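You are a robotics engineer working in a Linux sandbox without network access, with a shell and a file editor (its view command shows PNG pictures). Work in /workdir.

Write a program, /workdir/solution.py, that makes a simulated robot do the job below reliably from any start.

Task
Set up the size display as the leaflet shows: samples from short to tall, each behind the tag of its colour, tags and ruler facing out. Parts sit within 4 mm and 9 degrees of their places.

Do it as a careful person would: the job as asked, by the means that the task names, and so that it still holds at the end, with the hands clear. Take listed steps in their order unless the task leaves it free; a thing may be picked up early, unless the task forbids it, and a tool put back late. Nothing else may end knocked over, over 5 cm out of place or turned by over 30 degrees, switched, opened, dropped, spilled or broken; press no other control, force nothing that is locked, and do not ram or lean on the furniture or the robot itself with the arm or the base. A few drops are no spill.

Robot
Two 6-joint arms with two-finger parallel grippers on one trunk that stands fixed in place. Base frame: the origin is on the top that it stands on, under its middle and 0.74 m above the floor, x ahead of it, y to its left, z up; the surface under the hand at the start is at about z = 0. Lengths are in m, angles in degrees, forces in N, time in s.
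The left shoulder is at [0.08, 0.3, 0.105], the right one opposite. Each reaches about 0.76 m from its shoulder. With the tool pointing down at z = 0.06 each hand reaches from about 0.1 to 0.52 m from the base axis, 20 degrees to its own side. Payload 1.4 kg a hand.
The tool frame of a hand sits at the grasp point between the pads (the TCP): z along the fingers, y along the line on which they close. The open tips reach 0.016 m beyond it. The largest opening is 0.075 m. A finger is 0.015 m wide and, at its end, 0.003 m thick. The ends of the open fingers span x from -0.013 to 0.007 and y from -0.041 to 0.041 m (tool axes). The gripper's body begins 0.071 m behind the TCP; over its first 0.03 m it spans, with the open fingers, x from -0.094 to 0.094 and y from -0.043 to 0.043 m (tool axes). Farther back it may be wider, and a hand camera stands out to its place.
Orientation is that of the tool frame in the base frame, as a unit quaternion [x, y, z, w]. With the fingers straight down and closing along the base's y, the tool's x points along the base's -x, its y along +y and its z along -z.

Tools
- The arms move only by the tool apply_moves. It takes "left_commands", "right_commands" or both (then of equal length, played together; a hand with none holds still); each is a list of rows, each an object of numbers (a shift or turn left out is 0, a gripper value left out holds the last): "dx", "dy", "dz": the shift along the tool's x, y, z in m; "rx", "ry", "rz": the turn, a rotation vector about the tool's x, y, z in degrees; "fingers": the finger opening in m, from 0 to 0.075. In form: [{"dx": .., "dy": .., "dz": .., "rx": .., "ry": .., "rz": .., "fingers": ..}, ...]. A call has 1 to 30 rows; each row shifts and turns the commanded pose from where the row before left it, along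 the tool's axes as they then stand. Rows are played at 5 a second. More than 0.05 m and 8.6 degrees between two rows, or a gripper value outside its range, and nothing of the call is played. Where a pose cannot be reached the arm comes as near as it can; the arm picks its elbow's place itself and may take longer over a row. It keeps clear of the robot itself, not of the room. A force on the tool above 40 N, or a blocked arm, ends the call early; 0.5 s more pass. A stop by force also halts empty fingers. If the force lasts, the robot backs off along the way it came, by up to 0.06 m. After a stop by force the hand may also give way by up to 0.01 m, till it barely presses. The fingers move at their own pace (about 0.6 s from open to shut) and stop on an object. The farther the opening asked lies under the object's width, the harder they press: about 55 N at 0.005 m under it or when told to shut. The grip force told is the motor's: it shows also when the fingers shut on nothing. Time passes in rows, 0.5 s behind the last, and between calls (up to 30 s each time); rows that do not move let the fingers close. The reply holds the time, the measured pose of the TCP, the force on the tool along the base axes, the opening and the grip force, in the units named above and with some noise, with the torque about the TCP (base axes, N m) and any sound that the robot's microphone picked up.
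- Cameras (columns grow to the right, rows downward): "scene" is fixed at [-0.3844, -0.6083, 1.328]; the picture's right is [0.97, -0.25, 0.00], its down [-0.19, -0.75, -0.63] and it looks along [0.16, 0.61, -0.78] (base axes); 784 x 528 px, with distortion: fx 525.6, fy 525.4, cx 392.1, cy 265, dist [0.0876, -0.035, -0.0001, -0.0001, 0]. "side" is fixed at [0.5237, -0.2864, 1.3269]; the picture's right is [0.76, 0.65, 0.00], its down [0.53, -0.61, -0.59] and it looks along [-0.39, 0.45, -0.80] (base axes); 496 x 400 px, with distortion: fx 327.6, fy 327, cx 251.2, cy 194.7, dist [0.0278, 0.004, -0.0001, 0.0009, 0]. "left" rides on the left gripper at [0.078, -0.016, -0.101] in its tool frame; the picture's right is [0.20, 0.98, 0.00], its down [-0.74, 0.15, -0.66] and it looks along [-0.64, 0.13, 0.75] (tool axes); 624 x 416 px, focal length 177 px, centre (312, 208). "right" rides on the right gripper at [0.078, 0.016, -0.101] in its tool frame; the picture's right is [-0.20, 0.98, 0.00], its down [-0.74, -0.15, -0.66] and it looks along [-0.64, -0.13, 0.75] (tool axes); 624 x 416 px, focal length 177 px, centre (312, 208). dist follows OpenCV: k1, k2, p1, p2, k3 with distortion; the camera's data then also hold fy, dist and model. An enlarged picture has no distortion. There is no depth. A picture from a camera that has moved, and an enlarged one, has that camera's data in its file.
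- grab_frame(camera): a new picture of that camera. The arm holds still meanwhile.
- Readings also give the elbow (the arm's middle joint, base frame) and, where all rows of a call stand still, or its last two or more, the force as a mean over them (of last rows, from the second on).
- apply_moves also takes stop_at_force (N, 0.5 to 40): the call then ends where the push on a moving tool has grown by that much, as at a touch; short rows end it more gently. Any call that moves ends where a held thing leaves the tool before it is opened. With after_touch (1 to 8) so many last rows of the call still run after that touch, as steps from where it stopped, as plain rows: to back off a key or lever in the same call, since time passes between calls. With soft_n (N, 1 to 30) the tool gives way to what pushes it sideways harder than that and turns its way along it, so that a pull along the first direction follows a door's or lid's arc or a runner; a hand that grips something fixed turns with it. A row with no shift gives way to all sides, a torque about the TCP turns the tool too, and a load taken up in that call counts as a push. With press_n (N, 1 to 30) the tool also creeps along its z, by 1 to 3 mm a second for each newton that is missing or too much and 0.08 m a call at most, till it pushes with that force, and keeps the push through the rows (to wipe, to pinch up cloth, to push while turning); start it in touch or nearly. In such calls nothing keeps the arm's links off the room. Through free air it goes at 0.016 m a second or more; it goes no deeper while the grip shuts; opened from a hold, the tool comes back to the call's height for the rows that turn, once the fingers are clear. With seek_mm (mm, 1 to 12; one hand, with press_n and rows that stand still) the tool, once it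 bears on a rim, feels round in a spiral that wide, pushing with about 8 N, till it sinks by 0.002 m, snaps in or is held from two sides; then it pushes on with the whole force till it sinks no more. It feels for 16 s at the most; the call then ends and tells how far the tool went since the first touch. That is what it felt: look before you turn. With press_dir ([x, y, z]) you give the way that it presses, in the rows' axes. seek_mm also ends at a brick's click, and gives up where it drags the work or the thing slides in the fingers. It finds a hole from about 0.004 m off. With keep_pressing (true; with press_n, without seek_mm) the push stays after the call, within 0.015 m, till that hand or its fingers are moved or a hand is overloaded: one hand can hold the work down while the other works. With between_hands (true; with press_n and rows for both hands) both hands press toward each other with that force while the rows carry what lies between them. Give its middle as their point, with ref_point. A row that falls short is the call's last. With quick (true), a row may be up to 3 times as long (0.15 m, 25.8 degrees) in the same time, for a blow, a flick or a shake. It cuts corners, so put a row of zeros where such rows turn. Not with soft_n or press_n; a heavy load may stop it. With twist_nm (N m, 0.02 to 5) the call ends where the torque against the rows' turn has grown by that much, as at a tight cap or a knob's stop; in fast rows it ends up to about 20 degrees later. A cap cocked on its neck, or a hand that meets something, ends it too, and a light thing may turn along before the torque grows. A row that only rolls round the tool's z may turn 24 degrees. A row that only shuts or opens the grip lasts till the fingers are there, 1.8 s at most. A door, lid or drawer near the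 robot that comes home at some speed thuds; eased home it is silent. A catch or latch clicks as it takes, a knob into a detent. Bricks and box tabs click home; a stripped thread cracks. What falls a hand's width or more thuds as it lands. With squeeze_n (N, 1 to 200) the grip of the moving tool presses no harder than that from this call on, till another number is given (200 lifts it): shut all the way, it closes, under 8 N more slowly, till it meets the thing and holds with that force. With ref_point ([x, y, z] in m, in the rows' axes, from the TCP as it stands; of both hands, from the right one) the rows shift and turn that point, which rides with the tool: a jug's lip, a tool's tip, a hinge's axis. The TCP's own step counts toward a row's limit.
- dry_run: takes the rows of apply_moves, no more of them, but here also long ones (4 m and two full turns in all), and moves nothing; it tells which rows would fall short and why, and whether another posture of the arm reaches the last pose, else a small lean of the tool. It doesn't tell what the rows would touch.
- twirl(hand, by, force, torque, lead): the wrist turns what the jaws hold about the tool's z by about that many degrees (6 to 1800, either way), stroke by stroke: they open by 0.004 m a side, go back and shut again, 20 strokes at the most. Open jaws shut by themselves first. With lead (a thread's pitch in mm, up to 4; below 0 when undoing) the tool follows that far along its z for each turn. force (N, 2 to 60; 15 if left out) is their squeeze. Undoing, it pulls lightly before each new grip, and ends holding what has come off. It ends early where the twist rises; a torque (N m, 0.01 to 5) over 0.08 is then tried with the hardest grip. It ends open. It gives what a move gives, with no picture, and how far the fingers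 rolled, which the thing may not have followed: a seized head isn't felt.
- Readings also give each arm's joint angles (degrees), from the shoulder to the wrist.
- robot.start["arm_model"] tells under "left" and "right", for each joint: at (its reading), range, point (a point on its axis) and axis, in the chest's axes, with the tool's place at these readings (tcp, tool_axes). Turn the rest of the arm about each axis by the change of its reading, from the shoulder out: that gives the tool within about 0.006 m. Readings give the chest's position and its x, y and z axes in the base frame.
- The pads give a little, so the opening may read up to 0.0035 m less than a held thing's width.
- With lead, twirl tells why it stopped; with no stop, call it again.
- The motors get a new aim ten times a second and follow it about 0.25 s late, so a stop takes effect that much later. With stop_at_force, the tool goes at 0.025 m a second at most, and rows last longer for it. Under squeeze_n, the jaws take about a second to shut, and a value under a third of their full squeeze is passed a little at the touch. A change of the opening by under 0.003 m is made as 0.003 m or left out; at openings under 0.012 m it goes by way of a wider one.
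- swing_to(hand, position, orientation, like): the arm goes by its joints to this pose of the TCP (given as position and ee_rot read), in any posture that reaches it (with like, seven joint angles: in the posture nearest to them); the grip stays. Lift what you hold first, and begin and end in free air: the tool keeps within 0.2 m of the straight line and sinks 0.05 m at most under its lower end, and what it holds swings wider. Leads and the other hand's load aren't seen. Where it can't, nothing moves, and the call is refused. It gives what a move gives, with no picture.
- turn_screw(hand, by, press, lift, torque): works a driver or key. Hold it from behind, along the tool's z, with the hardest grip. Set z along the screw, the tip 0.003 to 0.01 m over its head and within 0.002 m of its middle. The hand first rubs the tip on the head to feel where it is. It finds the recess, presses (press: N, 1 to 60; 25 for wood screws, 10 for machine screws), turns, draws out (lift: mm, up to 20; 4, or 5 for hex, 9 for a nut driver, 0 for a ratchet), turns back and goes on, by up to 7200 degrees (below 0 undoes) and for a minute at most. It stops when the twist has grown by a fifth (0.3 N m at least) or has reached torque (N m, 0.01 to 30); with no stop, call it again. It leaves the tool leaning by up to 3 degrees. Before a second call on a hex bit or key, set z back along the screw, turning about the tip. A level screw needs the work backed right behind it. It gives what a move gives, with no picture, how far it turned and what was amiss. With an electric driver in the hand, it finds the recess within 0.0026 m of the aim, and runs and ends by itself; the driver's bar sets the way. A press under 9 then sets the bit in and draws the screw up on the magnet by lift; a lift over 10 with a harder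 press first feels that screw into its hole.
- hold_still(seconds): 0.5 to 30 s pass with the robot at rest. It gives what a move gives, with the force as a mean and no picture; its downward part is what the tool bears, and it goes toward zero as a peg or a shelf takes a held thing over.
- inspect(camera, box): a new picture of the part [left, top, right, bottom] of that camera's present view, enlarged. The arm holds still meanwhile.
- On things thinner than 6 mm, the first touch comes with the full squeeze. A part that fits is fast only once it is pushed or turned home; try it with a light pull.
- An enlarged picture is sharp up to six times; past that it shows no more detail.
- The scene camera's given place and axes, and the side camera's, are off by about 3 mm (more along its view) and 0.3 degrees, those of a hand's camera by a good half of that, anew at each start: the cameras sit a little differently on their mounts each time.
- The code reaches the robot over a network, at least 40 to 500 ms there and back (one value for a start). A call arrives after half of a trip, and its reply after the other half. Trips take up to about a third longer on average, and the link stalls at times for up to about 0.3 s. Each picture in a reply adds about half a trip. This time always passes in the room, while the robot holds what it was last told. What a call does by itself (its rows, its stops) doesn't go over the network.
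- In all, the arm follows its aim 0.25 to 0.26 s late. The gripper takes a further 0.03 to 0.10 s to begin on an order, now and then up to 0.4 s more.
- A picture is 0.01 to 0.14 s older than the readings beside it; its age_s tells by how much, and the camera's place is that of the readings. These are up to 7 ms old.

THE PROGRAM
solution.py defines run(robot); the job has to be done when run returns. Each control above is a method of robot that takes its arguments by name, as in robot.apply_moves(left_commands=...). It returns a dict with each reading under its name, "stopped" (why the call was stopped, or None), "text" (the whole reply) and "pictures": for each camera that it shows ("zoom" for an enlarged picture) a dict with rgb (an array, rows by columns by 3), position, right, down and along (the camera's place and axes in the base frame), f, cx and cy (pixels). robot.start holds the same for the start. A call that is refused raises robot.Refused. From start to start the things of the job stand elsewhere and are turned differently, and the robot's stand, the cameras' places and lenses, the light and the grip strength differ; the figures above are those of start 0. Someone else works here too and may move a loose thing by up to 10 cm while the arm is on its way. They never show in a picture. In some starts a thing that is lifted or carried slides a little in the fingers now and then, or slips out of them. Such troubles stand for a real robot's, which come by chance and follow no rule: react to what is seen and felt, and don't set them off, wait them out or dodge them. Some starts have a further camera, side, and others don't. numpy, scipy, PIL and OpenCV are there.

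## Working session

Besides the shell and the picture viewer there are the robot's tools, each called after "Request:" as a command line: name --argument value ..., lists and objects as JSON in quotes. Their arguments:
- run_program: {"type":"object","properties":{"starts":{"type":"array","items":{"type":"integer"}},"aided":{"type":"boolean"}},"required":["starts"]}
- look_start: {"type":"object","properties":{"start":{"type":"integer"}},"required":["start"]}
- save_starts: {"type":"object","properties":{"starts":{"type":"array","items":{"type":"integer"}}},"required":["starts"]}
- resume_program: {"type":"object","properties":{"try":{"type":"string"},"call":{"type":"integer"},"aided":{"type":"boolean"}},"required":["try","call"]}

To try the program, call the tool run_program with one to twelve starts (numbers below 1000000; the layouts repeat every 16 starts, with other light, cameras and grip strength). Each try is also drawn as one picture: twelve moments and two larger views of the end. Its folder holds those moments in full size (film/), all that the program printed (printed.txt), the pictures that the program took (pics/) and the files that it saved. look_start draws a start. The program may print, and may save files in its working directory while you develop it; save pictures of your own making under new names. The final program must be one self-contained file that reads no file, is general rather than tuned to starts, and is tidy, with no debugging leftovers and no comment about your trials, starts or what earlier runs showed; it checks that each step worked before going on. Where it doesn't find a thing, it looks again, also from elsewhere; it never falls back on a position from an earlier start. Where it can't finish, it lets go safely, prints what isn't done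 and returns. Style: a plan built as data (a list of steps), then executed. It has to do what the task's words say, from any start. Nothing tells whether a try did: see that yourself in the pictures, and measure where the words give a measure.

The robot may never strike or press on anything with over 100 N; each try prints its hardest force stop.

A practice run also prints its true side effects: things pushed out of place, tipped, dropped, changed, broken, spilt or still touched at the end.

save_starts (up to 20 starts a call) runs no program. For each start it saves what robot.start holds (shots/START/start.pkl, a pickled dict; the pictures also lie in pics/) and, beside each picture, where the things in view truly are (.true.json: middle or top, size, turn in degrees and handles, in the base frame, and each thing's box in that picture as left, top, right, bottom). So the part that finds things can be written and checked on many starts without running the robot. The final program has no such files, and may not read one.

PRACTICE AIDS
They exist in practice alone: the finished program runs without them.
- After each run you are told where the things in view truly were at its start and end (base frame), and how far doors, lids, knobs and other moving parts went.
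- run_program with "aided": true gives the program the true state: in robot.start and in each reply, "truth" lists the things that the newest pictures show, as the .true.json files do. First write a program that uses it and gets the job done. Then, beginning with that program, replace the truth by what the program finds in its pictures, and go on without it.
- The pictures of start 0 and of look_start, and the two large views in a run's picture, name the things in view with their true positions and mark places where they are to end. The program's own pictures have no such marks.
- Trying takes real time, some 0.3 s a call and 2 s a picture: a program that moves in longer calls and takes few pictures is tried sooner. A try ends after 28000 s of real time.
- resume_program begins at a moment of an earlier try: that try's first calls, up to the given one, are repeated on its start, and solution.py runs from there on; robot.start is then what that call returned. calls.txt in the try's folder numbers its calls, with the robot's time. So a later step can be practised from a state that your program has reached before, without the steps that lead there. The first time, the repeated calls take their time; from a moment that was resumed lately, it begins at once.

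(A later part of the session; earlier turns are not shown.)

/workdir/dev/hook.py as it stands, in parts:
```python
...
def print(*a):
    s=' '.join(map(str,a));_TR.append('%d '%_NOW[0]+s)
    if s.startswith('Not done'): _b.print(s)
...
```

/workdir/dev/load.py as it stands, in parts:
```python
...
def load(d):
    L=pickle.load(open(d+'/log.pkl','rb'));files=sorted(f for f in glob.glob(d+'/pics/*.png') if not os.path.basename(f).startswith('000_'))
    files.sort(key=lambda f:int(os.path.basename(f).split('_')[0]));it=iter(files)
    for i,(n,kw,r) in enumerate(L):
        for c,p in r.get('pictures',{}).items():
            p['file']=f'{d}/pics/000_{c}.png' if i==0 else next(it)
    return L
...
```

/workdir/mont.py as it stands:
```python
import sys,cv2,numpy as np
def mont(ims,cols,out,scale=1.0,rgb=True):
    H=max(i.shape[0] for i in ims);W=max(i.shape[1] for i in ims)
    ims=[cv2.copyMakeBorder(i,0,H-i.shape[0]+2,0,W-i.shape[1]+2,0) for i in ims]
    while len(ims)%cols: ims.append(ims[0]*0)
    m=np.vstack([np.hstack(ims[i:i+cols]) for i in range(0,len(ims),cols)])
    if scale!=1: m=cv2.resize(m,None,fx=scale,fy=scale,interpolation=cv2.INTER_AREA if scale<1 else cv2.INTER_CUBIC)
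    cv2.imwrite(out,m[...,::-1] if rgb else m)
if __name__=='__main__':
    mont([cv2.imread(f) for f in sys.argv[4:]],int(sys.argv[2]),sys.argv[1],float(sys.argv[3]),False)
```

```bash
cd /workdir; cat src/70_worker.py src/80_plan.py dev/hook.py dev/tr.py dev/sf.py
```

```text
# ---------------------------------------------------------------- the skills

SQUEEZE = 30      # N


def around(thing, room):
    """The corners of a box round a thing."""
    return np.vstack([apply(thing.pose, thing.shape.corners) + room * np.array(way) for way in np.vstack([np.eye(3), -np.eye(3)])])


@dataclass
class Load:
    """A part that is in a hand, and the seat that it is meant for."""
    part: Thing
    grip: Grip
    seat: Seat


class Worker:
    def __init__(self, robot):
        self.arms = [Arm(robot, hand) for hand in SIDES]
        self.scene, self.views, self.load = None, [], None
        self.arm = self.arms[0]     # the one that is out over the bench
        self.placed = []

    def survey(self):
        """Sweep the bench with both cameras, learn the arms' errors from the board, and find the things."""
        for arm in self.arms:
            up = arm.solve(shift(z=0.03) @ arm.tool())
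            arm.travel([up if np.isfinite(up).all() else arm.read, raised(arm.read[0] / DEG)], fingers=0.012)
        for arm in self.arms:
            views = []
            for way in (1, -1):
                for yaw in range(-80, 101, 30)[::way]:
                    arm.travel([raised(yaw * arm.side, -15 * way * arm.side, 90 * way * arm.side)])
                    views.append(look(arm))
                    views += [View(arm, arm.robot.inspect(camera=arm.hand, box=[left, 0, left + 312, 208])["pictures"]["zoom"])
                              for left in (0, 312)]
            arm.travel([arm.parked])
            arm.gains = whiteness([view.rgb for view in views[::3]])
            self.views += views
        self.scene = Scene(self.arms, self.views, find_board(self.views))

    def calibrate(self):
        """Look at the board from postures like those of the work, and set the arms' errors and the scene right."""
        board = self.scene.board
        top = apply(board.pose, [row[0] for row in BOARD.rims[::5]])
        for arm in self.arms[::-1]:
            self.views += [look(arm, around(board, 0.01)) for _ in self.walk_round(arm, top, 0.17, 0.3, 7)]
        things = self.scene.others(board)
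        pose = calibrate(self.views, board.pose, 10 * MM, things=things)
        self.scene = Scene(self.arms, self.views, calibrate(self.views, pose, 4 * MM, things=things))

    def room(self, arm):
        if self.load and self.load.grip.arm is arm:
            return Room(self.scene, arm, arm.width, apply(inv(self.load.grip.tool), self.load.part.shape.skin))
        return Room(self.scene, arm, arm.opening)

    def park(self, arm):
        if joint_distance(arm.read, arm.parked) > 0.02:
            self.room(arm).go(arm.parked)

    def use(self, arm):
        if arm is not self.arm:
            self.park(self.arm)
            self.arm = arm

    def walk_round(self, arm, points, near, far, count):
        """Stop at several places from which the arm's camera sees these points."""
        self.use(arm)
        room, used = self.room(arm), []
        for _ in range(count):
            q = room.vantage(points, near, far, used)
            if q is not None:
                room.go(q)
                used.append(q)
                yield

    def seek(self, thing, radius):
        """Look for a thing round the place where it was, from several sides; tells whether it is found."""
        middle = apply(thing.pose, thing.shape.corners.mean(0))
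        ring = middle + Rod.spokes(np.arange(8) * np.pi / 4) * (radius + thing.shape.radius)
        arm = self.load.grip.arm if self.load else min(self.arms, key=lambda arm: norm(arm.foot[:3, 3] - middle))
        views = []
        for _ in self.walk_round(arm, np.vstack([middle, (middle + ring) / 2]), 0.16 + radius / 2, 0.26 + radius / 2, 5):
            views.append(look(arm, np.vstack([ring, around(thing, 0.01)])))
            if len(views) >= 3 and self.scene.find_again(thing, views, radius):
                return True
        return False

    def settle_doubts(self):
        """Take a closer look at the glimpses of parts that are still missing."""
        while self.scene.doubts:
            part = self.scene.doubts.pop(0)
            if len(self.scene.like(part.shape)) < (len(PLACES) if part.shape is PLINTH else 1):
                self.seek(part, 0.03)

    def in_hand(self):
        if not self.load:
            return []
        self.load.part.pose = self.load.grip.arm.tool() @ inv(self.load.grip.tool)
        return [self.load.part]

    def relocate(self, thing, view, reach=10 * MM, tilt=0.4 * DEG):
        """Correct the pose of a resting thing and its contents by a near view; gives how far it was off."""
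        group = self.scene.with_contents(thing)
        spread = sliding(thing.pose, reach, 6 * DEG if thing.shape.turns else 1e-4, 3 * MM, tilt)
        seen = fit(Group(group), [view], thing.pose, spread, self.scene.others(*group) + self.in_hand(), reach)
        print("   see", thing.name, round(seen.support, 2), seen.count, untwist(inv(thing.pose) @ seen.pose) / U)  # dbg
        if seen.support < 0.45 or seen.count < 12:
            raise Lost(thing)
        off = norm(seen.pose[:3, 3] - thing.pose[:3, 3])
        self.scene.move(thing, seen.pose)
        return off

    def measure_grip(self, view):
        """Correct how the part sits in the hand."""
        part, grip = self.load.part, self.load.grip
        held = inv(grip.tool)
        for slid in (1, 3):
            spread = spread_in(held, [3 * MM * slid, 2 * MM, 3 * MM * slid, 0.6 * DEG, 1.5 * DEG * slid ** 2, 0.8 * DEG])
            seen = fit(part.shape, [view], view.tool @ held, spread, self.scene.things, 6 * MM * slid)
            print("   held", round(seen.support, 2), seen.count, untwist(inv(view.tool) @ seen.pose @ grip.tool) / U)  # dbg
            if seen.support > 0.6:
                break
        if seen.support > 0.4:
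            grip.tool = inv(seen.pose) @ view.tool

    def take(self, part, grip, seat):
        arm, opening = grip.arm, grip.width + SPARE
        holder = self.scene.holder_of(part)
        self.use(arm)
        if arm.opening > opening:
            arm.set_fingers(opening)
        for _ in range(3):
            tool = part.pose @ grip.tool
            way = way_out(self.scene, arm, part, part.pose, tool, grip.width)[1]
            if way is None:
                raise Failed(f"no room to take the {part.name}")
            self.room(arm).go(arm.solve(shift(*way) @ tool))
            if arm.opening < opening:
                arm.set_fingers(opening)
            if holder and part.shape.turns == 1:
                off = self.relocate(holder, look(arm))
                self.relocate(holder, look(arm, around(part, 0.05)), 4 * MM)
            else:
                off = self.relocate(part, look(arm, around(part, 0.025)))
            if off < 7 * MM:
                break
        tool, depth = part.pose @ grip.tool, self.scene.depth_of(part)
        arm.glide(shift(*way * 0.75) @ tool)
        arm.glide(shift(*way * 0.08) @ tool)
        arm.home_in(tool, PAD[:3, 3], 1.5 * MM)
        print("   land", untwist(inv(tool) @ arm.tool()) / U)  # dbg
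        arm.set_fingers(0, squeeze_n=SQUEEZE)
        print("   width", arm.width / MM, grip.width / MM)  # dbg
        if not grip.is_shut_on_part():
            arm.set_fingers(opening)
            arm.glide(shift(*way) @ tool)
            raise Lost(part)
        grip.tool = grip.tool @ twist(untwist(inv(tool) @ arm.tool()) * [1, 0, 1, 0, 1, 0])     # the pads square up the rest
        self.scene.things.remove(part)
        self.load = Load(part, grip, seat)
        self.lift(depth + HOVER)
        self.measure_grip(look(arm, around(self.in_hand()[0], 0.012)))

    def lift(self, height):
        self.arm.glide(shift(z=height) @ self.arm.tool(self.arm.read))

    def sight(self, seat):
        """Measure the seat's holder and the part in the hand in one picture."""
        place = Thing("seat", PLINTH, seat.pose)
        view = look(self.arm, np.vstack([around(self.in_hand()[0], 0.008), around(place, 0.04)]))
        self.measure_grip(view)
        self.relocate(seat.holder, view, 5 * MM)

    def insert(self):
        """Dip the part's toe into the seat, draw it to the wall, stand the part up there and press it home."""
        part, grip, arm = self.load.part, self.load.grip, self.arm
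        cost, entry = choose_entry(self.scene, part, grip, self.load.seat, variants(part.shape))
        if np.isinf(cost):
            raise Failed(f"no room to set the {part.name} in")
        seat = entry.seat
        print("  entry", round(cost, 2), entry.toe / MM, entry.slant / DEG, "in tool", unit(entry.inset) @ grip.tool[:3, :3])  # dbg
        for _ in range(3):
            self.room(arm).go(arm.solve(entry.pose(HOVER) @ grip.tool))
            if self.relocate(seat.holder, look(arm), 12 * MM) < 8 * MM:
                break
        self.sight(seat)
        arm.glide(entry.pose(5 * MM) @ grip.tool)
        self.sight(seat)
        toe = apply(inv(grip.tool), entry.toe)
        wall = apply(entry.pose(0, 0), entry.toe)
        toward = -seat.pose[:3, :3] @ (np.sign(entry.inset) if part.shape.turns else unit(entry.inset))

        def off():
            return apply(arm.tool(), toe) - wall

        def dbg(tag):  # dbg
            print("    ", tag, off() @ seat.pose[:3, :3] / MM, untwist(inv(seat.pose) @ arm.tool() @ inv(grip.tool))[3:] / DEG, (arm.aim - arm.read) / DEG)  # dbg

        arm.home_in(entry.pose(2 * MM) @ grip.tool, toe, 0.8 * MM)
        dbg("over")
        arm.nudge(toe, -UP * (off()[Z] + INSET))
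        dbg("dip ")
        for _ in range(2):
            arm.nudge(toe, (3 * MM * toward - off()) * [1, 1, 0] - UP * np.clip(off()[Z] + INSET, 0, 0.5 * MM))
            dbg("wall")
        if norm(off()[:2]) > 4.5 * MM:
            raise Failed(f"the {part.name} missed its seat")
        upright = shift(*off() * [1, 1, 0]) @ seat.pose @ grip.tool
        arm.glide(shift(z=max(seat.depth + off()[Z] - 3 * MM, 0)) @ upright, 0.015, toe, 1.2 * toward - 2.5 * UP)
        dbg("up  ")
        arm.glide(shift(*off() * [1, 1, 0] - 0.5 * MM * toward) @ seat.pose @ grip.tool, 0.015, toe, -4 * UP)
        dbg("home")
        for _ in range(2):
            if self.in_hand()[0].pose[Z, 3] - seat.pose[Z, 3] > 2 * MM:
                arm.wiggle(toe, -2 * UP)
                dbg("wigg")
        if self.in_hand()[0].pose[Z, 3] - seat.pose[Z, 3] > 3.5 * MM:
            raise Failed(f"the {part.name} did not go in")

    def set_down(self):
        """Stand the part on the bare bench."""
        part, grip, seat, arm = self.load.part, self.load.grip, self.load.seat, self.arm
        costs = station_costs(self.scene, arm, part, seat.pose, 0.0, grip.tool[None], np.array([grip.width]))[0]
        pose = seat.pose @ variants(part.shape)[costs.argmin()]
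        self.room(arm).go(arm.solve(shift(z=HOVER) @ pose @ grip.tool))
        self.measure_grip(look(arm, around(self.in_hand()[0], 0.012)))
        arm.glide(pose @ grip.tool, 0.015, inv(grip.tool)[:3, 3], -3 * UP)

    def release(self):
        """Let go of the part and look where it stands."""
        part, grip, arm = self.in_hand()[0], self.load.grip, self.arm
        holder = self.load.seat.holder
        arm.play([arm.read, arm.read])
        arm.set_fingers(grip.width + SPARE)
        self.load = None
        tool = arm.tool(arm.read)
        way = way_out(self.scene, arm, part, part.pose, shift(z=2 * MM) @ tool, grip.width)[1]
        arm.glide(shift(*UP * 0.03 if way is None else way) @ tool, 0.05)
        view = look(arm, around(part, 0.04))
        self.scene.things.append(part)
        if holder is not BENCH:
            self.relocate(holder, view, 5 * MM)
        self.relocate(part, view, 4 * MM, 3 * DEG)

    def stops_for(self, part, seat):
        """Seats in which a part can wait while the hand takes a new grip."""
        if part.shape.turns != 1:
            return self.scene.open_spots()
        seats = [seat] + [Seat(rack, local, RACK.height - local[Z, 3]) for rack in self.scene.like(RACK)
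                          for local in (RACK_SEATS[:1] if part.shape is RULER else RACK_SEATS[1:])]
        return [Seat(stop.holder, stop.local @ turn(Z, yaw), stop.depth) for stop in seats for yaw in (0, np.pi)
                if all(norm((stop.pose - thing.pose)[:3, 3]) > 0.01 for thing in self.scene.others(part, stop.holder))]

    def choose(self, shape, seat):
        """The part of this shape to take next, the grip, and where to take it: to the seat or to a stop on the way."""
        parts = [part for part in self.scene.like(shape) if part not in self.placed]
        starts = [(part, (part.pose, self.scene.depth_of(part))) for part in parts]
        moves = [(grip.cost, part, grip, seat) for part, start in starts if (grip := choose_grip(self.scene, part, start, seat))]
        for part, start in () if moves else starts:
            for stop in self.stops_for(part, seat):
                if (second := choose_grip(self.scene, part, (stop.pose, stop.depth), seat)) and (
                        first := choose_grip(self.scene, part, start, stop)):
                    moves.append((first.cost + second.cost, part, first, stop))
        if not moves:
            raise Failed("it is out of reach" if parts else "it was not found")
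        return min(moves, key=lambda move: move[0])[1:]

    def recover(self, trouble):
        """Get clear after something went wrong, and find what is lost."""
        lost = trouble.thing if isinstance(trouble, Lost) else None
        if self.load and not self.load.grip.is_shut_on_part():
            lost, self.load = self.in_hand()[0], None
        if self.load:
            rim = self.load.seat.pose[Z, 3] + self.load.seat.depth
            self.lift(max(rim + HOVER - self.in_hand()[0].pose[Z, 3], 0))
        if lost and not self.seek(lost, 0.13) and lost.shape.holds and lost in self.scene.things:
            self.scene.things.remove(lost)

    def set_up(self, shape, seat):
        """Get a part of this shape into the seat, in several attempts if need be."""
        trouble = None
        for _ in range(8):
            try:
                if trouble:
                    print("  TROUBLE", trouble)  # dbg
                    self.recover(trouble)
                if not self.load:
                    if found := [part for part in self.scene.like(shape) if seat.has(part)]:
                        found[0].pose = seat.pose
                        self.placed.append(found[0])
                        return
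                    move = self.choose(shape, seat)
                    print("  take", move[0].name, move[0].pose[:3, 3] / MM, move[1].arm.hand, round(move[1].cost, 2), round(lean(move[1].tool @ TOOL_DOWN) / DEG), move[2] is seat)  # dbg
                    self.take(*move)
                self.insert() if self.load.seat.depth else self.set_down()
                self.release()
                trouble = None
            except Failed as failure:
                trouble = failure
        raise Failed(trouble or "it does not stay in its place")
# ---------------------------------------------------------------- the plan

@dataclass
class Step:
    """A part, and its place on the board: x and y, and the heights of the seat's floor and rim (mm)."""
    what: str
    shape: Shape
    x: float
    y: float
    floor: float
    rim: float

    def seat(self, board):
        return Seat(board, shift(self.x * MM, self.y * MM, self.floor * MM), (self.rim - self.floor) * MM)


PLAN = ([Step(f"plinth {k + 1}", PLINTH, x, 20, 20, 28) for k, x in enumerate(PLACES)]
        + [Step(name, shape, x, 20, 30, 48) for (name, shape), x in zip(SAMPLES.items(), PLACES)]
        + [Step("ruler", RULER, RULER_PLACE, 20, 8, 28)]
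        + [Step(f"{name}'s tag", shape, x, -40, 16, 28) for (name, shape), x in zip(TAGS.items(), PLACES)])


def run(robot):
    worker = Worker(robot)
    worker.survey()
    worker.calibrate()
    worker.settle_doubts()
    for step in PLAN:
        print("STEP", step.what)  # dbg
        try:
            worker.set_up(step.shape, step.seat(worker.scene.board))
        except Failed as failure:
            print(f"Not done: the {step.what}, as {failure}")
            if worker.load:
                break
    worker.park(worker.arm)
import pickle as _pickle, traceback as _tb, builtins as _b, sys as _sys
_TR=[];_NOW=[0]
def print(*a):
    s=' '.join(map(str,a));_TR.append('%d '%_NOW[0]+s)
    if s.startswith('Not done'): _b.print(s)
class _Logger:
    def __init__(s, robot):
        s.r, s.start, s.Refused, s.log = robot, robot.start, robot.Refused, []
        s.keep('start', {}, robot.start)
    def keep(s, name, kw, reply):
        r = {k: v for k, v in reply.items() if k != 'text' or name in ('dry_run',) or kw.get('press_n') or reply.get('stopped')}
        r['pictures'] = {c: {k: v for k, v in p.items() if k != 'rgb'} for c, p in reply.get('pictures', {}).items()}
        s.log.append((name, kw, r));_NOW[0]=len(s.log)-1
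    def __getattr__(s, name):
        def call(**kw):
            try: reply = getattr(s.r, name)(**kw)
            except s.Refused as e:
                s.log.append((name, kw, dict(refused=str(e)))); raise
            s.keep(name, kw, reply); return reply
        return call
_fit=fit;NOTES=[];_FITS=[]
def _nm(shape): return ([k for k,s in ALLSHAPES.items() if s is shape]+[None])[0]
def fit(shape,views,pose,spread,things=(),reach=.008,slack=0.0,anchor=None):
    f=_fit(shape,views,pose,spread,things,reach,slack,anchor)
    who=_sys._getframe(1).f_code.co_name
    if len(views)==1 and who not in('calibrate','settle','<genexpr>','find_board'):
        v=views[0];nm=[(_nm(m.shape),m.pose) for m in shape.members] if isinstance(shape,Group) else _nm(shape)
        if nm: _FITS.append(dict(call=_NOW[0],who=who,shape=nm,start=pose,pose=f.pose,spread=spread,reach=reach,support=f.support,count=f.count,hand=v.arm.hand,q=v.q,pull=v.pull,width=v.width,error=v.arm.error.copy(),gains=v.arm.gains,
            things=[(_nm(t.shape),t.pose) for t in things if _nm(t.shape)]))
    return f
ALLSHAPES=dict(board=BOARD,rack=RACK,tray=TRAY,leaflet=LEAFLET,plinth=PLINTH,ruler=RULER,**SAMPLES,**{k+' tag':s for k,s in TAGS.items()})
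_run = run
def run(robot):
    np.set_printoptions(precision=1,suppress=True,linewidth=170)
    L = _Logger(robot)
    try: _run(L)
    except Exception: print(_tb.format_exc()[-1500:]);_b.print(_tb.format_exc()[-200:])
    finally:
        _pickle.dump(L.log, open('log.pkl', 'wb')); _pickle.dump(NOTES, open('notes.pkl', 'wb')); _pickle.dump(_FITS, open('fits.pkl', 'wb')); open('trace.txt','w').write('\n'.join(_TR)+'\n')
        _b.print('troubles',sum('TROUBLE' in t for t in _TR))
import sys,re
# tr.py run_start [from-step-substring] [n] : compact trace
t=open('/workdir/runs/%s/trace.txt'%sys.argv[1]).read().split('\n');on=len(sys.argv)<3;out=[]
for l in t:
    if not on and 'STEP' in l and sys.argv[2] in l: on=True
    if on: out.append(re.sub(r' +',' ',l).replace('[ ','[').replace(' ]',']').replace('-0. ','0 ').replace('. ',' ').replace('.]',']'))
print('\n'.join(out[:int(sys.argv[3]) if len(sys.argv)>3 else 60]))
from load import *
# sf.py run call[:index] ... : overlays of single-view fits
F=fits('/workdir/runs/'+sys.argv[1]);T=[]
for a in sys.argv[2:]:
    c,_,k=a.partition(':');f=[f for f in F if f['call']==int(c)][int(k or 0)];T.append(show_fit(f))
while len(T)%2: T.append(T[0]*0)
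cv2.imwrite('/workdir/tmp/a.png',np.vstack([np.hstack(T[i:i+2]) for i in range(0,len(T),2)])[...,::-1])
```

```bash
cd /workdir; cat dev/load.py; tail -25 runs/017_start70/trace.txt | cut -c1-200; for s in 64 65 73; do echo == $s; grep -n "TROUBLE\|STEP\|Not done" runs/017_start$s/trace.txt | cut -c1-100 | tr '\n' ';' | cut -c1-2500; echo; done
```

```text
import sys,glob,pickle,os; sys.path.insert(0,'/workdir')
from lib import *
from mont import mont
np.set_printoptions(precision=3,suppress=True,linewidth=170)
def load(d):
    L=pickle.load(open(d+'/log.pkl','rb'));files=sorted(f for f in glob.glob(d+'/pics/*.png') if not os.path.basename(f).startswith('000_'))
    files.sort(key=lambda f:int(os.path.basename(f).split('_')[0]));it=iter(files)
    for i,(n,kw,r) in enumerate(L):
        for c,p in r.get('pictures',{}).items():
            p['file']=f'{d}/pics/000_{c}.png' if i==0 else next(it)
    return L
def rgb(p): return cv2.imread(p['file'])[...,::-1].copy()
def sdir(n): return glob.glob(f'/workdir/runs/01[01]_start{32+n}')[0]
def truth_of(L):
    out=[]
    for n,kw,r in L:
        for t in r.get('truth',[]) or []:
            if not any(o['name']==t['name'] and norm(np.subtract(o['centre'],t['centre']))<.01 for o in out): out.append(t)
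    return out
def views_of(d):
    L=load(d)
    class R: start=L[0][2]
    arms={h:Arm(R,h) for h in SIDES};V=[];cmd={h:links(a.read)[-1] for h,a in arms.items()}
    for n,kw,r in L[1:]:
        if n=='apply_moves':
            for h,a in arms.items():
                for row in kw.get(h+'_commands',[]): cmd[h]=cmd[h]@twist([row.get(k,0)*u for k,u in zip(("dx","dy","dz","rx","ry","rz"),(1,1,1,DEG,DEG,DEG))])
                a.note(r);a.aim=joints_for(cmd[h])
        elif n in('grab_frame','inspect'):
            p=list(r['pictures'].values())[0];v=View(arms[kw['camera']],dict(p,rgb=rgb(p)));v.file=p['file'];V.append(v)
    for a in arms.values():
        W=[v.rgb for v in V if v.arm is a and v.f<200]
        if W: a.gains=whiteness(W)
    return arms,V,truth_of(L)
def draw(v,things,im=None,k=1):
    im=cv2.resize(v.rgb,None,fx=k,fy=k,interpolation=cv2.INTER_CUBIC) if im is None else im
    for t in things:
        P=apply(t.pose,t.shape.edges(apply(inv(t.pose),v.camera[:3,3]))[0]);h=v.hidden(P,[o for o in things if o is not t])
        for p,hh in zip(v.project(P),h):
            if v.inside(p): cv2.circle(im,tuple(((p*k-.5)*16).astype(int)),12,(255,0,255) if not hh else (0,200,255),-1,cv2.LINE_AA,4)
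    return im
ORDER=['pill capsule','monocular','penlight','key light','match case']
def scene(n):
    arms,V,T=views_of(sdir(n));E,B=pickle.load(open(f'/workdir/tmp/cal{n}.pkl','rb'))
    for h,a in arms.items(): a.error=E[h]
    for v in V: v.locate()
    tb=[t for t in T if t['name']=='display board'][0];G=B@inv(standing(*tb['centre'][:2],tb['yaw']*DEG))
    P=lambda t:G@standing(*t['centre'][:2],t['yaw']*DEG,t['foot_top_z'][0])
    th=[Thing('board',BOARD,B)];ru=[t for t in T if t['name']=='short ruler'][0];th.append(Thing('ruler',RULER,P(ru)))
    tags=sorted([t for t in T if t['name']=='size tag'],key=lambda t:-t['centre'][1])
    R=P(tags[0]);R=R@shift(.135-norm(np.subtract(tags[0]['centre'],ru['centre'])[:2]),0,-.012)
    for k,x in zip(ORDER,PLACES): th.append(Thing(k+' tag',TAGS[k],R@shift(x*MM,0,.012)))
    th.append(Thing('rack',RACK,R))
    for t in T:
        if t['name']=='plinth': th.append(Thing('plinth',PLINTH,P(t)))
        if t['name'] in SAMPLES: th.append(Thing(t['name'],SAMPLES[t['name']],P(t)))
    return arms,V,th
def crop(v,shape,pose,things=(),size=240,slack=3):
    eye=v.camera[:3,3];P=apply(pose,shape.edges(apply(inv(pose),eye))[0]);uv=v.project(P);keep=v.inside(uv,4);keep[keep]=~v.hidden(P[keep],things)
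    off,_=v.find_edges(shape,pose,slack,things);c=v.project(apply(pose,shape.corners));c=c[v.inside(c,-100)] if v.inside(c,-100).any() else c
    m=(c.max(0)+c.min(0))/2;k=size/(np.ptp(c,axis=0).max()*1.25+12);A=np.array([[k,0,size/2-k*(m[0]-.5)-.5],[0,k,size/2-k*(m[1]-.5)-.5]])
    im=cv2.warpAffine(v.rgb,A,(size,size),flags=cv2.INTER_CUBIC);im=(255*(im/255)**.7).astype(np.uint8)
    for p,o in zip(uv[keep],off): cv2.circle(im,tuple((((p-m)*k+size/2-.5)*16).astype(int)),18,(255,0,0) if np.isnan(o) else (0,255,0) if abs(o)<1.3 else (255,255,0),-1,cv2.LINE_AA,4)
    return im
def fake_scene(n):
    arms,V,th=scene(n);S=Scene.__new__(Scene);S.arms=list(arms.values());S.board=th[0];S.things=list(th)
    S.things+=[Thing('leaflet',LEAFLET,p,8*MM) for p in pickle.load(open(f'/workdir/tmp/leaf{n}.pkl','rb'))]
    pen=[t for t in th if t.name=='penlight'][0]
    W=[v for v in V if v.f<200]
    tray=settle(TRAY,V,best_oblong(votes(V,GRID+UP*.02,BROWN)*(norm(GRID-pen.pose[:3,3])<.16)*(th[[t.name for t in th].index('rack')].distance(GRID)>.005),TRAY),S.things,yaw=2*DEG);S.things.append(Thing('tray',TRAY,tray.pose))
    S.wide=W;S.map_clutter();return S,V
def moves(d,h='left'):
    L=load(d)
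    class R: start=L[0][2]
    a=Arm(R,h);cmd=links(a.read)[-1];out=[]
    for i,(nm,kw,r) in enumerate(L):
        if nm=='apply_moves' and h+'_commands' in kw and 'refused' not in r:
            A=[joints_for(cmd)]
            for row in kw[h+'_commands']: cmd=cmd@twist([row.get(k,0)*u for k,u in zip(("dx","dy","dz","rx","ry","rz"),(1,1,1,DEG,DEG,DEG))]);A.append(joints_for(cmd))
            q0=a.read;a.note(r);out.append(dict(i=i,aims=np.array(A),q0=q0,q=a.read,kw=kw,r=r))
            if r['stopped'] or any('out of reach' in k for k in r): cmd=links(a.read)[-1]
    return out
ALLSHAPES=dict(board=BOARD,rack=RACK,tray=TRAY,leaflet=LEAFLET,plinth=PLINTH,ruler=RULER,**SAMPLES,**{k+' tag':s for k,s in TAGS.items()})
def fits(d):
    L=load(d);F=pickle.load(open(d+'/fits.pkl','rb'))
    class R: start=L[0][2]
    for f in F:
        def mk(f=f):
            a=Arm(R,f['hand']);a.error=f['error'];a.gains=f['gains'];a.read=f['q'];a.aim=f['q']+f['pull'];a.width=f['width']
            k=f['call']
            while not L[k][2].get('pictures'): k-=1
            p=list(L[k][2]['pictures'].values())[0];return View(a,dict(p,rgb=rgb(p))),(ALLSHAPES[f['shape']] if isinstance(f['shape'],str) else Group([Thing(n,ALLSHAPES[n],P) for n,P in f['shape']])),[Thing(n,ALLSHAPES[n],P) for n,P in f['things']]
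        f['make']=mk
    return F
def show_fit(f,pose=None,k=1):
    v,shape,things=f['make']();pose=f['pose'] if pose is None else pose;eye=v.camera[:3,3];P=apply(pose,shape.edges(apply(inv(pose),eye))[0]);uv=v.project(P);keep=v.inside(uv,4);keep[keep]=~v.hidden(P[keep],things)
    off,_=v.find_edges(shape,pose,4,things);im=(255*(cv2.resize(v.rgb,None,fx=k,fy=k)/255)**.7).astype(np.uint8)
    for p,o in zip(uv[keep],off): cv2.circle(im,tuple(((p*k-.5)*16).astype(int)),28,(255,0,0) if np.isnan(o) else (0,255,0) if abs(o)<1.3 else (255,255,0),-1,cv2.LINE_AA,4)
    cv2.putText(im,'%d %s %.2f %d'%(f['call'],f['shape'] if isinstance(f['shape'],str) else f['shape'][0][0],f['support'],f['count']),(5,20),0,.7,(255,0,255),2);return im
  File "solution.py", line 1699, in run
    worker.settle_doubts()
    ~~~~~~~~~~~~~~~~~~~~^^
  File "solution.py", line 1463, in settle_doubts
    self.seek(part, 0.03)
    ~~~~~~~~~^^^^^^^^^^^^
  File "solution.py", line 1452, in seek
    for _ in self.walk_round(arm, np.vstack([middle, (middle + ring) / 2]), 0.16 + radius / 2, 0.26 + radius / 2, 5):
             ~~~~~~~~~~~~~~~^^^^^^^^^^^^^^^^^^^^^^^^^^^^^^^^^^^^^^^^^^^^^^^^^^^^^^^^^^^^^^^^^^^^^^^^^^^^^^^^^^^^^^^^
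  File "solution.py", line 1442, in walk_round
    room.go(q)
    ~~~~~~~^^^
  File "solution.py", line 1202, in go
    return self.arm.travel(self.route(goal), pace)
           ~~~~~~~~~~~~~~~^^^^^^^^^^^^^^^^^^^^^^^^
  File "solution.py", line 249, in travel
    return self.follow(np.stack([np.interp(eased, along, joint) for joint in corners.T], -1), **options)
           ~~~~~~~~~~~^^^^^^^^^^^^^^^^^^^^^^^^^^^^^^^^^^^^^^^^^^^^^^^^^^^^^^^^^^^^^^^^^^^^^^^^^^^^^^^^^^
  File "solution.py", line 240, in follow
    return self.play(aims + aims[-1:], **options)
           ~~~~~~~~~^^^^^^^^^^^^^^^^^^^^^^^^^^^^^
  File "solution.py", line 228, in play
    raise Failed(f"the {self.hand} arm stopped short ({reply['stopped'] or 'out of reach'})")
<run_path>.Failed: the left arm stopped short (out of reach)

== 64
21:179 STEP plinth 1;41:206 STEP plinth 2;65:237   TROUBLE the plinth is not where it was;69:246   TROUBLE the plinth is not where it was;92:282 STEP plinth 3;112:310 STEP plinth 4;132:338 STEP plinth 5;152:368 STEP key light;172:396 STEP pill capsule;192:425 STEP match case;212:459 STEP monocular;251:519 STEP penlight;271:545   TROUBLE the penlight is not where it was;273:553 STEP ruler;295:581   TROUBLE the ruler did not go in;312:600   TROUBLE the ruler did not go in;329:621   TROUBLE the ruler is not where it was;332:632 STEP key light's tag;353:663   TROUBLE the key light's tag did not go in;368:681   TROUBLE the key light's tag did not go in;383:700   TROUBLE the key light's tag did not go in;398:718   TROUBLE the key light's tag did not go in;413:731   TROUBLE the key light's tag did not go in;429:750   TROUBLE the key light's tag did not go in;444:769   TROUBLE the key light's tag did not go in;455:784 Not done: the key light's tag, as the key light's tag missed its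 seat;

== 65
17:158 STEP plinth 1;37:187 STEP plinth 2;57:217 STEP plinth 3;77:245 STEP plinth 4;97:280 STEP plinth 5;117:310 STEP key light;137:338 STEP pill capsule;157:371 STEP match case;177:399 STEP monocular;197:428 STEP penlight;239:489   TROUBLE the penlight did not go in;256:508   TROUBLE the penlight did not go in;272:527   TROUBLE the penlight did not go in;287:548   TROUBLE the penlight is not where it was;310:586   TROUBLE the penlight did not go in;322:601   TROUBLE the penlight missed its seat;335:616 Not done: the penlight, as the penlight missed its seat;

== 73
18:146 STEP plinth 1;38:180 STEP plinth 2;58:208 STEP plinth 3;78:237 STEP plinth 4;98:268 STEP plinth 5;138:328 STEP key light;158:363 STEP pill capsule;178:388   TROUBLE the pill capsule is not where it was;180:395 STEP match case;199:427   TROUBLE the display board is not where it was;220:467 STEP monocular;280:555 STEP penlight;303:588   TROUBLE the penlight is not where it was;305:596 STEP ruler;326:625   TROUBLE the ruler did not go in;341:644   TROUBLE the ruler did not go in;376:687   TROUBLE the ruler did not go in;391:706   TROUBLE the ruler did not go in;403:721   TROUBLE the ruler missed its seat;415:736   TROUBLE the ruler missed its seat;426:751 Not done: the ruler, as the ruler missed its seat;
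```

```bash
cd /workdir; head -22 runs/017_start70/trace.txt | cut -c1-200; cat > dev/t_short.py <<'E'
from load import *
L=pickle.load(open('/workdir/runs/%s/log.pkl'%sys.argv[1],'rb'))
for i,(n,kw,r) in enumerate(L):
    if r.get('stopped') or any('out of reach' in k for k in r) or 'refused' in r:
        print(i,n,{k:v for k,v in r.items() if 'reach' in k or k in('stopped','refused') or 'joint' in k or 'position' in k})
E
cd dev; python3 t_short.py 017_start70; sed -n 332,368p ../runs/017_start64/trace.txt | cut -c1-200
```

```text
122   rack [0.2 0.1 0.  0.1 0. ] 0.57 929 [ 3.6  5.9 -0.1 -0.  -0.   0.5]
122   tray 0.93
122    key light [0.58, 0.02]
122    pill capsule [0.84, 0.37, 0.29, 0.23, 0.15]
122    match case [0.93, 0.32, 0.18, 0.15, 0.13]
122    monocular [0.74, 0.06, 0.04, 0.02, 0.01]
122    penlight [0.76, 0.23, 0.22, 0.21, 0.16, 0.11]
122    plinth [0.82, 0.75, 0.73, 0.71, 0.47, 0.26, 0.21, 0.2, 0.18, 0.18, 0.16, 0.09, 0.07]
140   rack [0.2 0.1 0.  0.1 0. ] 0.63 969 [ 3.6  5.2  0.3 -0.   0.   0.8]
140   tray 0.93
140    key light [0.61, 0.02]
140    pill capsule [0.84, 0.39, 0.31, 0.23, 0.15]
140    match case [0.94, 0.32, 0.17, 0.16, 0.14]
140    monocular [0.76, 0.05, 0.04, 0.03, 0.02]
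140    penlight [0.75, 0.24, 0.24, 0.2, 0.19, 0.18]
140    plinth [0.84, 0.73, 0.72, 0.7, 0.26, 0.24, 0.19, 0.16, 0.15, 0.15, 0.14, 0.1, 0.08]
151   again plinth [0.2, 0.15] [ -7.1 -13.6   0.1   0.    0.  -28.1]
153   again plinth [0.17, 0.11, 0.15] [  7.9  28.9  -0.    0.   -0.  -19.4]
155   again plinth [0.14, 0.17] [ 0.2 -2.1  0.  -0.  -0.  -4.4]
162   again plinth [0.1, 0.1] [ 1.6 -1.5  0.  -0.   0.   1.5]
164   again plinth [0.08] [ 1.6 -1.5  0.   0.  -0.   1.5]
167   again plinth [0.06] [ 1.6 -1.5  0.   0.  -0.   1.5]
178 apply_moves {'stopped': None, 'left_position': [-0.0204, 0.1842, 0.1079], 'left_joint angles': [101.0, -10.8, 0.0, 123.5, 82.8, 81.5, 47.5], 'left hand out of reach, approached as far as the arm can': "row 16 (row 16: the arm would meet the robot's body; short by 0.006 m and 2.0 degrees)", 'right_position': [0.1456, -0.4465, 0.2903], 'right_joint angles': [-59.8, -30.3, 0.0, 89.1, 85.5, 90.0, 0.3], "left joints allow a turn about the tool's z of": [0.0, -70.0], 'chest position': [0.0001, 0.0, 0.1051]}
632 STEP key light's tag
632   take key light's tag [206.5 100.8  11.8] left 1.91 8 True
636    see tag rack 0.98 124 [ 0.7 -1.   0.1  0.1  0.1  0.3]
637    see tag rack 0.9 95 [ 0.2 -0.  -0.4  0.1  0.  -0. ]
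642    land [-0.6 -0.2  0.8 -0.1 -0.1 -0.1]
643    width 3.3 4.0
645    held 1.0 22 [-1.   1.  -0.8  0.  -0.1 -0. ]
645   entry 0.16 [18. -2.  0.] [20.  9. -0.] in tool [ 0.9  0.4 -0.1]
647    see display board 0.79 207 [-0.6  3.6 -1.7 -0.1  0.7  0.6]
648    held 0.82 18 [-0.1 -0.  -0.  -0.   0.1 -0. ]
648    see display board 0.54 95 [-0.3  0.1 -0.7  0.   0.2  0.1]
650    held 0.68 15 [ 0.   0.  -0.   0.1 -0.1 -0. ]
650    see display board 0.55 90 [ 0.4 -0.3 -1.  -0.   0.2 -0. ]
656      over [-2.8  2.   1.6] [19.8  8.8 -0.1] [ 0.   0.3 -1.   0.4 -0.3  0.1]
657      dip  [-3.3  1.3 -0.8] [19.2  9.5 -0.4] [ 0.2  1.6  0.5 -1.1 -0.5  0. ]
658      wall [-2.5  1.  -0. ] [19.   9.2 -0.4] [ 0.1  1.7  0.7  0.4 -2.4  0.1]
659      wall [-0.8  0.4  0.2] [19.   9.  -0.7] [ 0.4  1.6  0.8  0.7 -4.3  0. ]
660      up   [-1.   0.8  1.7] [0.7 0.2 0.3] [ 0.3  2.   0.5  1.  -3.7 -0.8]
661      home [-1.8  1.1  0.1] [0.5 0.3 0.2] [ 0.5  2.7  3.  -3.1 -1.1 -1. ]
662      wigg [-1.8  1.  -1.3] [ 0.5  0.  -0.2] [ 0.3  2.9  3.1 -2.7 -0.8 -0.4]
663      wigg [-1.6  1.  -1.4] [ 0.5  0.  -0.2] [ 0.3  3.2  3.4 -2.6 -0.8 -0.4]
663   TROUBLE the key light's tag did not go in
664   entry 0.16 [18. -2.  0.] [20.  9. -0.] in tool [ 0.9  0.4 -0.1]
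666    see display board 0.84 220 [ 0.3 -0.5  1.4 -0.1 -0.2 -0.2]
667    held 0.68 15 [-0.   0.  -0.1  0.1 -0.1 -0. ]
667    see display board 0.54 98 [-0.   0.1 -0.6  0.1  0.1  0. ]
669    held 0.73 16 [-0.1  0.   0.3 -0.  -0.1  0. ]
669    see display board 0.57 94 [-0.4  0.1 -0.2 -0.1 -0.2 -0.1]
674      over [-3.8  1.7  2.2] [20.   8.9 -0. ] [ 0.3 -0.7 -0.9  0.7 -0.3 -0.5]
675      dip  [-4.3  1.3 -1.3] [19.1 10.  -0.6] [ 0.6  1.2  0.6 -1.1 -0.7 -0.3]
676      wall [-3.2  0.9 -0.8] [18.8  9.6 -0.8] [ 0.4  1.2  0.8  0.4 -2.6 -0.1]
677      wall [-2.3  0.7 -0.7] [18.8  9.4 -0.8] [ 0.5  1.3  0.9  0.7 -4.6 -0.1]
678      up   [-1.7  0.9  0.9] [-0.  -0.2  0.5] [-0.   1.4  0.9  0.6 -3.1 -0.6]
679      home [-2.8  1.8  0.4] [0.2 0.2 0.3] [-0.   2.2  3.4 -3.4  0.3 -0.8]
680      wigg [-2.9  1.1 -1.7] [ 0.2  0.6 -0.4] [ 0.3  2.5  3.3 -2.9 -0.2 -0.5]
681      wigg [-2.8  1.2 -2. ] [ 0.6  0.7 -0.3] [ 0.5  3.   3.4 -2.6 -0.4 -0.8]
681   TROUBLE the key light's tag did not go in
```

```bash
cd /workdir; ls runs/017_start64 runs/017_start64/film | head -40; python3 - <<'E'
import json,glob
f=sorted(glob.glob('/workdir/shots/0/pics/*.true.json'))[0]
for t in json.load(open(f)) if isinstance(json.load(open(f)),list) else json.load(open(f)).values(): print(t)
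E
```

```text
runs/017_start64:
calls.txt
film
film.png
fits.pkl
log.pkl
notes.pkl
pics
printed.txt
solution.py
trace.txt

runs/017_start64/film:
00_0s.png
01_42s.png
02_84s.png
03_125s.png
04_223s.png
05_342s.png
06_530s.png
07_733s.png
08_956s.png
09_1119s.png
10_1318s.png
11_1477s.png
0.0
[{'name': 'display board', 'centre': [0.307, 0.172, 0.014], 'size': [0.32, 0.11, 0.028], 'yaw': -88.0, 'tilt': 0, 'foot_top_z': [0.0, 0.028], 'box': [0, 16, 360, 188]}, {'name': 'short ruler', 'centre': [0.207, 0.309, 0.087], 'size': [0.028, 0.003, 0.165], 'yaw': -90.0, 'tilt': 1, 'foot_top_z': [0.004, 0.169], 'box': [336, 0, 499, 42]}, {'name': 'plinth', 'centre': [0.12, 0.539, 0.014], 'size': [0.036, 0.036, 0.028], 'yaw': -10.0, 'tilt': 0, 'foot_top_z': [0.0, 0.028]}, {'name': 'key light', 'centre': [0.228, -0.188, 0.027], 'size': [0.026, 0.026, 0.054], 'yaw': 173.0, 'tilt': 0, 'foot_top_z': [0.0, 0.054]}, {'name': 'size tag', 'centre': [0.207, 0.1, 0.032], 'size': [0.036, 0.004, 0.04], 'yaw': -90.0, 'tilt': 0, 'foot_top_z': [0.012, 0.052]}, {'name': 'plinth', 'centre': [0.123, 0.42, 0.014], 'size': [0.036, 0.036, 0.028], 'yaw': 108.0, 'tilt': 0, 'foot_top_z': [0.0, 0.028]}, {'name': 'pill capsule', 'centre': [0.407, 0.087, 0.034], 'size': [0.024, 0.024, 0.068], 'yaw': 175.0, 'tilt': 0, 'foot_top_z': [0.0, 0.068], 'box': [124, 168, 173, 205]}, {'name': 'size tag', 'centre': [0.206, 0.259, 0.032], 'size': [0.036, 0.004, 0.04], 'yaw': -90.0, 'tilt': 0, 'foot_top_z': [0.012, 0.052], 'box': [265, 0, 317, 28]}, {'name': 'plinth', 'centre': [0.382, 0.455, 0.014], 'size': [0.036, 0.036, 0.028], 'yaw': 6.0, 'tilt': 0, 'foot_top_z': [0.0, 0.028], 'box': [382, 195, 418, 225]}, {'name': 'match case', 'centre': [0.144, -0.083, 0.042], 'size': [0.029, 0.029, 0.083], 'yaw': 52.0, 'tilt': 0, 'foot_top_z':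 [0.0, 0.083]}, {'name': 'size tag', 'centre': [0.207, 0.047, 0.032], 'size': [0.036, 0.004, 0.04], 'yaw': -90.0, 'tilt': 0, 'foot_top_z': [0.012, 0.052]}, {'name': 'plinth', 'centre': [0.42, 0.171, 0.014], 'size': [0.036, 0.036, 0.028], 'yaw': -148.0, 'tilt': 0, 'foot_top_z': [0.0, 0.028], 'box': [199, 179, 238, 212]}, {'name': 'monocular', 'centre': [0.096, 0.068, 0.05], 'size': [0.026, 0.026, 0.099], 'yaw': -26.0, 'tilt': 0, 'foot_top_z': [0.0, 0.099]}, {'name': 'size tag', 'centre': [0.206, 0.206, 0.032], 'size': [0.036, 0.004, 0.04], 'yaw': -90.0, 'tilt': 0, 'foot_top_z': [0.012, 0.052], 'box': [222, 0, 253, 9]}, {'name': 'plinth', 'centre': [0.222, 0.436, 0.014], 'size': [0.036, 0.036, 0.028], 'yaw': -36.0, 'tilt': 0, 'foot_top_z': [0.0, 0.028], 'box': [432, 60, 497, 122]}, {'name': 'penlight', 'centre': [0.321, -0.04, 0.066], 'size': [0.024, 0.024, 0.122], 'yaw': -91.0, 'tilt': 0, 'foot_top_z': [0.005, 0.127], 'box': [0, 82, 14, 102]}]
```

```bash
cd /workdir/dev; export OMP_NUM_THREADS=1; python3 tr.py 017_start64 "penlight" 62 | cut -c1-130
```

```text
519 STEP penlight
519 take penlight [321.4 -40.6 4.9] left 0.87 16 True
522 see penlight 0.91 67 [0.3 -0.6 -0.6 0.1 0 -0]
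525 land [0.4 -0.1 0.1 0.1 -0.1 0.1]
526 width 23.099999999999998 24.0
528 held 0.97 67 [1.2 1 -0.9 0.4 -0.4 -0.2]
528 entry 0.07 [-7.8 -7.8 0] [12.7 -12.7 0] in tool [0 1 0]
530 see display board 0.88 205 [-0.3 0.3 0.7 -0.1 0.3 0.4]
531 held 0.97 66 [-0.6 0.3 0.6 0.2 0.3 -0.1]
531 see display board 0.77 159 [-0.1 0.5 0.6 -0.3 0.1 -0.4]
533 held 0.97 66 [-0.2 0 0.2 0 0.1 0]
533 see display board 0.77 161 [-0.2 0 -0.3 -0.1 0.1 0.1]
536 over [3.5 3.7 2.5] [12.9 -12.8 -0.2] [0 -0.7 -1.4 0.4 0.7 0.5]
537 dip [6.1 3.9 -3.2] [13.3 -12.3 0] [-0.1 0.7 -1.3 0 0.5 0.3]
538 wall [0.6 -2.2 -5.4] [12.3 -11.5 -0.6] [0.1 0.8 -1.5 1 -1 0.2]
539 wall [-0.3 -2.2 -5.7] [12.3 -11.2 -0.7] [0 0.7 -1.4 1.2 -1.1 0.3]
540 up [-3.8 -4 -18.2] [0.1 0.8 -0.3] [0.2 1.3 -1.8 3.3 -3.1 0.2]
541 home [-2 -3.8 -18.7] [0.2 -0.6 0.2] [0 0.8 0.4 0.7 0.3 0.1]
545 see display board 0.51 119 [1.1 -1.6 0.2 -0.1 0 0.3]
545 see penlight 0.36 26 [2.4 4.1 0.1 2.4 -0.9 -0]
545 TROUBLE the penlight is not where it was
553 again penlight [0.14, 0.08, 0.72] [3.3 2 -0.2 -0.1 0 -2.2]
553 STEP ruler
553 take ruler [205.3 308.6 4.1] left 1.51 8 True
556 see tag rack 0.8 185 [-1.3 -0.2 0.2 -0.3 0 0]
557 see tag rack 0.79 184 [0 -0.1 -0.1 -0.1 0 0]
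560 land [0.2 0.5 0.3 0.1 -0.1 -0.1]
561 width 27.3 28.0
563 held 0.81 30 [0.3 -0.1 1 0.4 -0.2 -0.1]
563 entry 0.05 [-14 -1.5 0] [20 -9 0] in tool [-0.3 -0.9 0]
565 see display board 0.79 471 [-1.3 1.3 -0.3 0.2 -0.3 -0.6]
566 held 0.62 23 [-1.3 0.7 0.2 0.1 -0.5 -0]
566 see display board 0.78 278 [0 -0.5 -0.2 -0.1 -0.1 -0.4]
568 held 0.49 18 [-0.4 0.2 0.1 0 -0.1 -0]
568 held 0.54 19 [6.2 0.5 -1.7 0 -10.8 -0]
568 see display board 0.72 234 [0.6 -0.8 -0.5 0 -0.2 -0.4]
574 over [3.7 2.1 3.4] [20.1 -8.9 -0.2] [-0.2 1.4 1.7 -0.6 1.4 0.6]
575 dip [4.6 1.8 1.4] [19.7 -9.1 0] [-0.1 2.9 1.8 -0.9 1.4 0.3]
576 wall [4.1 1.6 1.7] [19.6 -8.9 0.2] [0 2.8 1.9 0.9 2.9 0.1]
577 wall [2.9 1.6 2.7] [19.7 -8.7 0.6] [-0.1 3 2 1.4 4.4 -0.2]
578 up [0.8 -3.3 2.5] [0.1 0.5 -0.1] [0 2.5 -0.5 2.8 2.7 0.3]
579 home [4 -1.2 0.3] [2 -0.3 -0.5] [0.5 3.9 3.3 -4.5 -0.6 -0.3]
580 wigg [4.7 -1.4 -0.5] [2.2 -0.9 -0.7] [0.1 4.5 3.1 -4.6 -0.2 0.3]
581 wigg [4.8 -1.6 -1.1] [2 -0.9 -0.6] [0.1 4.7 3.5 -5.2 -0.3 0.2]
581 TROUBLE the ruler did not go in
582 entry 0.06 [-14 -1.5 0] [20 -9 0] in tool [-0.3 -0.9 -0]
584 see display board 0.81 514 [-0.1 1.8 1.1 0.5 0.2 0.7]
585 held 0.19 8 [0.2 0.2 0.1 0 0.1 -0]
585 held 0.11 4 [-1.9 -0.2 0 0 3.4 -0]
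585 see display board 0.77 240 [-0.3 -1 0.2 -0.1 -0.3 -0.7]
587 held 0.21 9 [0.3 0.3 0 -0.1 0.2 -0]
587 held 0.17 6 [-3.3 -0.4 0.3 0 6.2 -0]
587 see display board 0.72 216 [0.1 -0.6 -0.2 0 -0.1 -0.1]
593 over [4.3 0.7 1.9] [19.8 -8.9 -0.1] [0.1 1.1 -0.4 -1.3 0.3 -0.2]
594 dip [3.8 1.4 1.5] [19.5 -9.1 0] [0 2.1 0.8 -1.9 0.4 -0.1]
595 wall [3.3 1 1.3] [19.4 -8.9 0] [0 2.1 0.7 0.9 1.7 -0.2]
596 wall [2.2 0.6 1.4] [19.2 -8.8 0.2] [-0.1 1.9 1 1.2 3.1 -0.2]
597 up [-0.4 -5.4 1.6] [-0.5 0.5 0.1] [-0.1 2 0 2.2 2.7 0.2]
598 home [0.8 -2.4 0.3] [2.6 0 -0.2] [0.2 2.9 2.8 -3.9 -0.8 -0.4]
599 wigg [0.4 -2.7 -0.2] [2.8 -0.3 -0.5] [0 3.6 2.6 -4.1 -0.7 0.2]
600 wigg [0.7 -2.7 -0.4] [2.9 -0.4 -0.5] [0 4.1 2.8 -4.4 -0.7 0.3]
600 TROUBLE the ruler did not go in
```

```bash
cd /workdir/dev; export OMP_NUM_THREADS=1; python3 sf.py 017_start64 563 566 568:0 568:2 585:0 587:2
```

```text
(no output)
```

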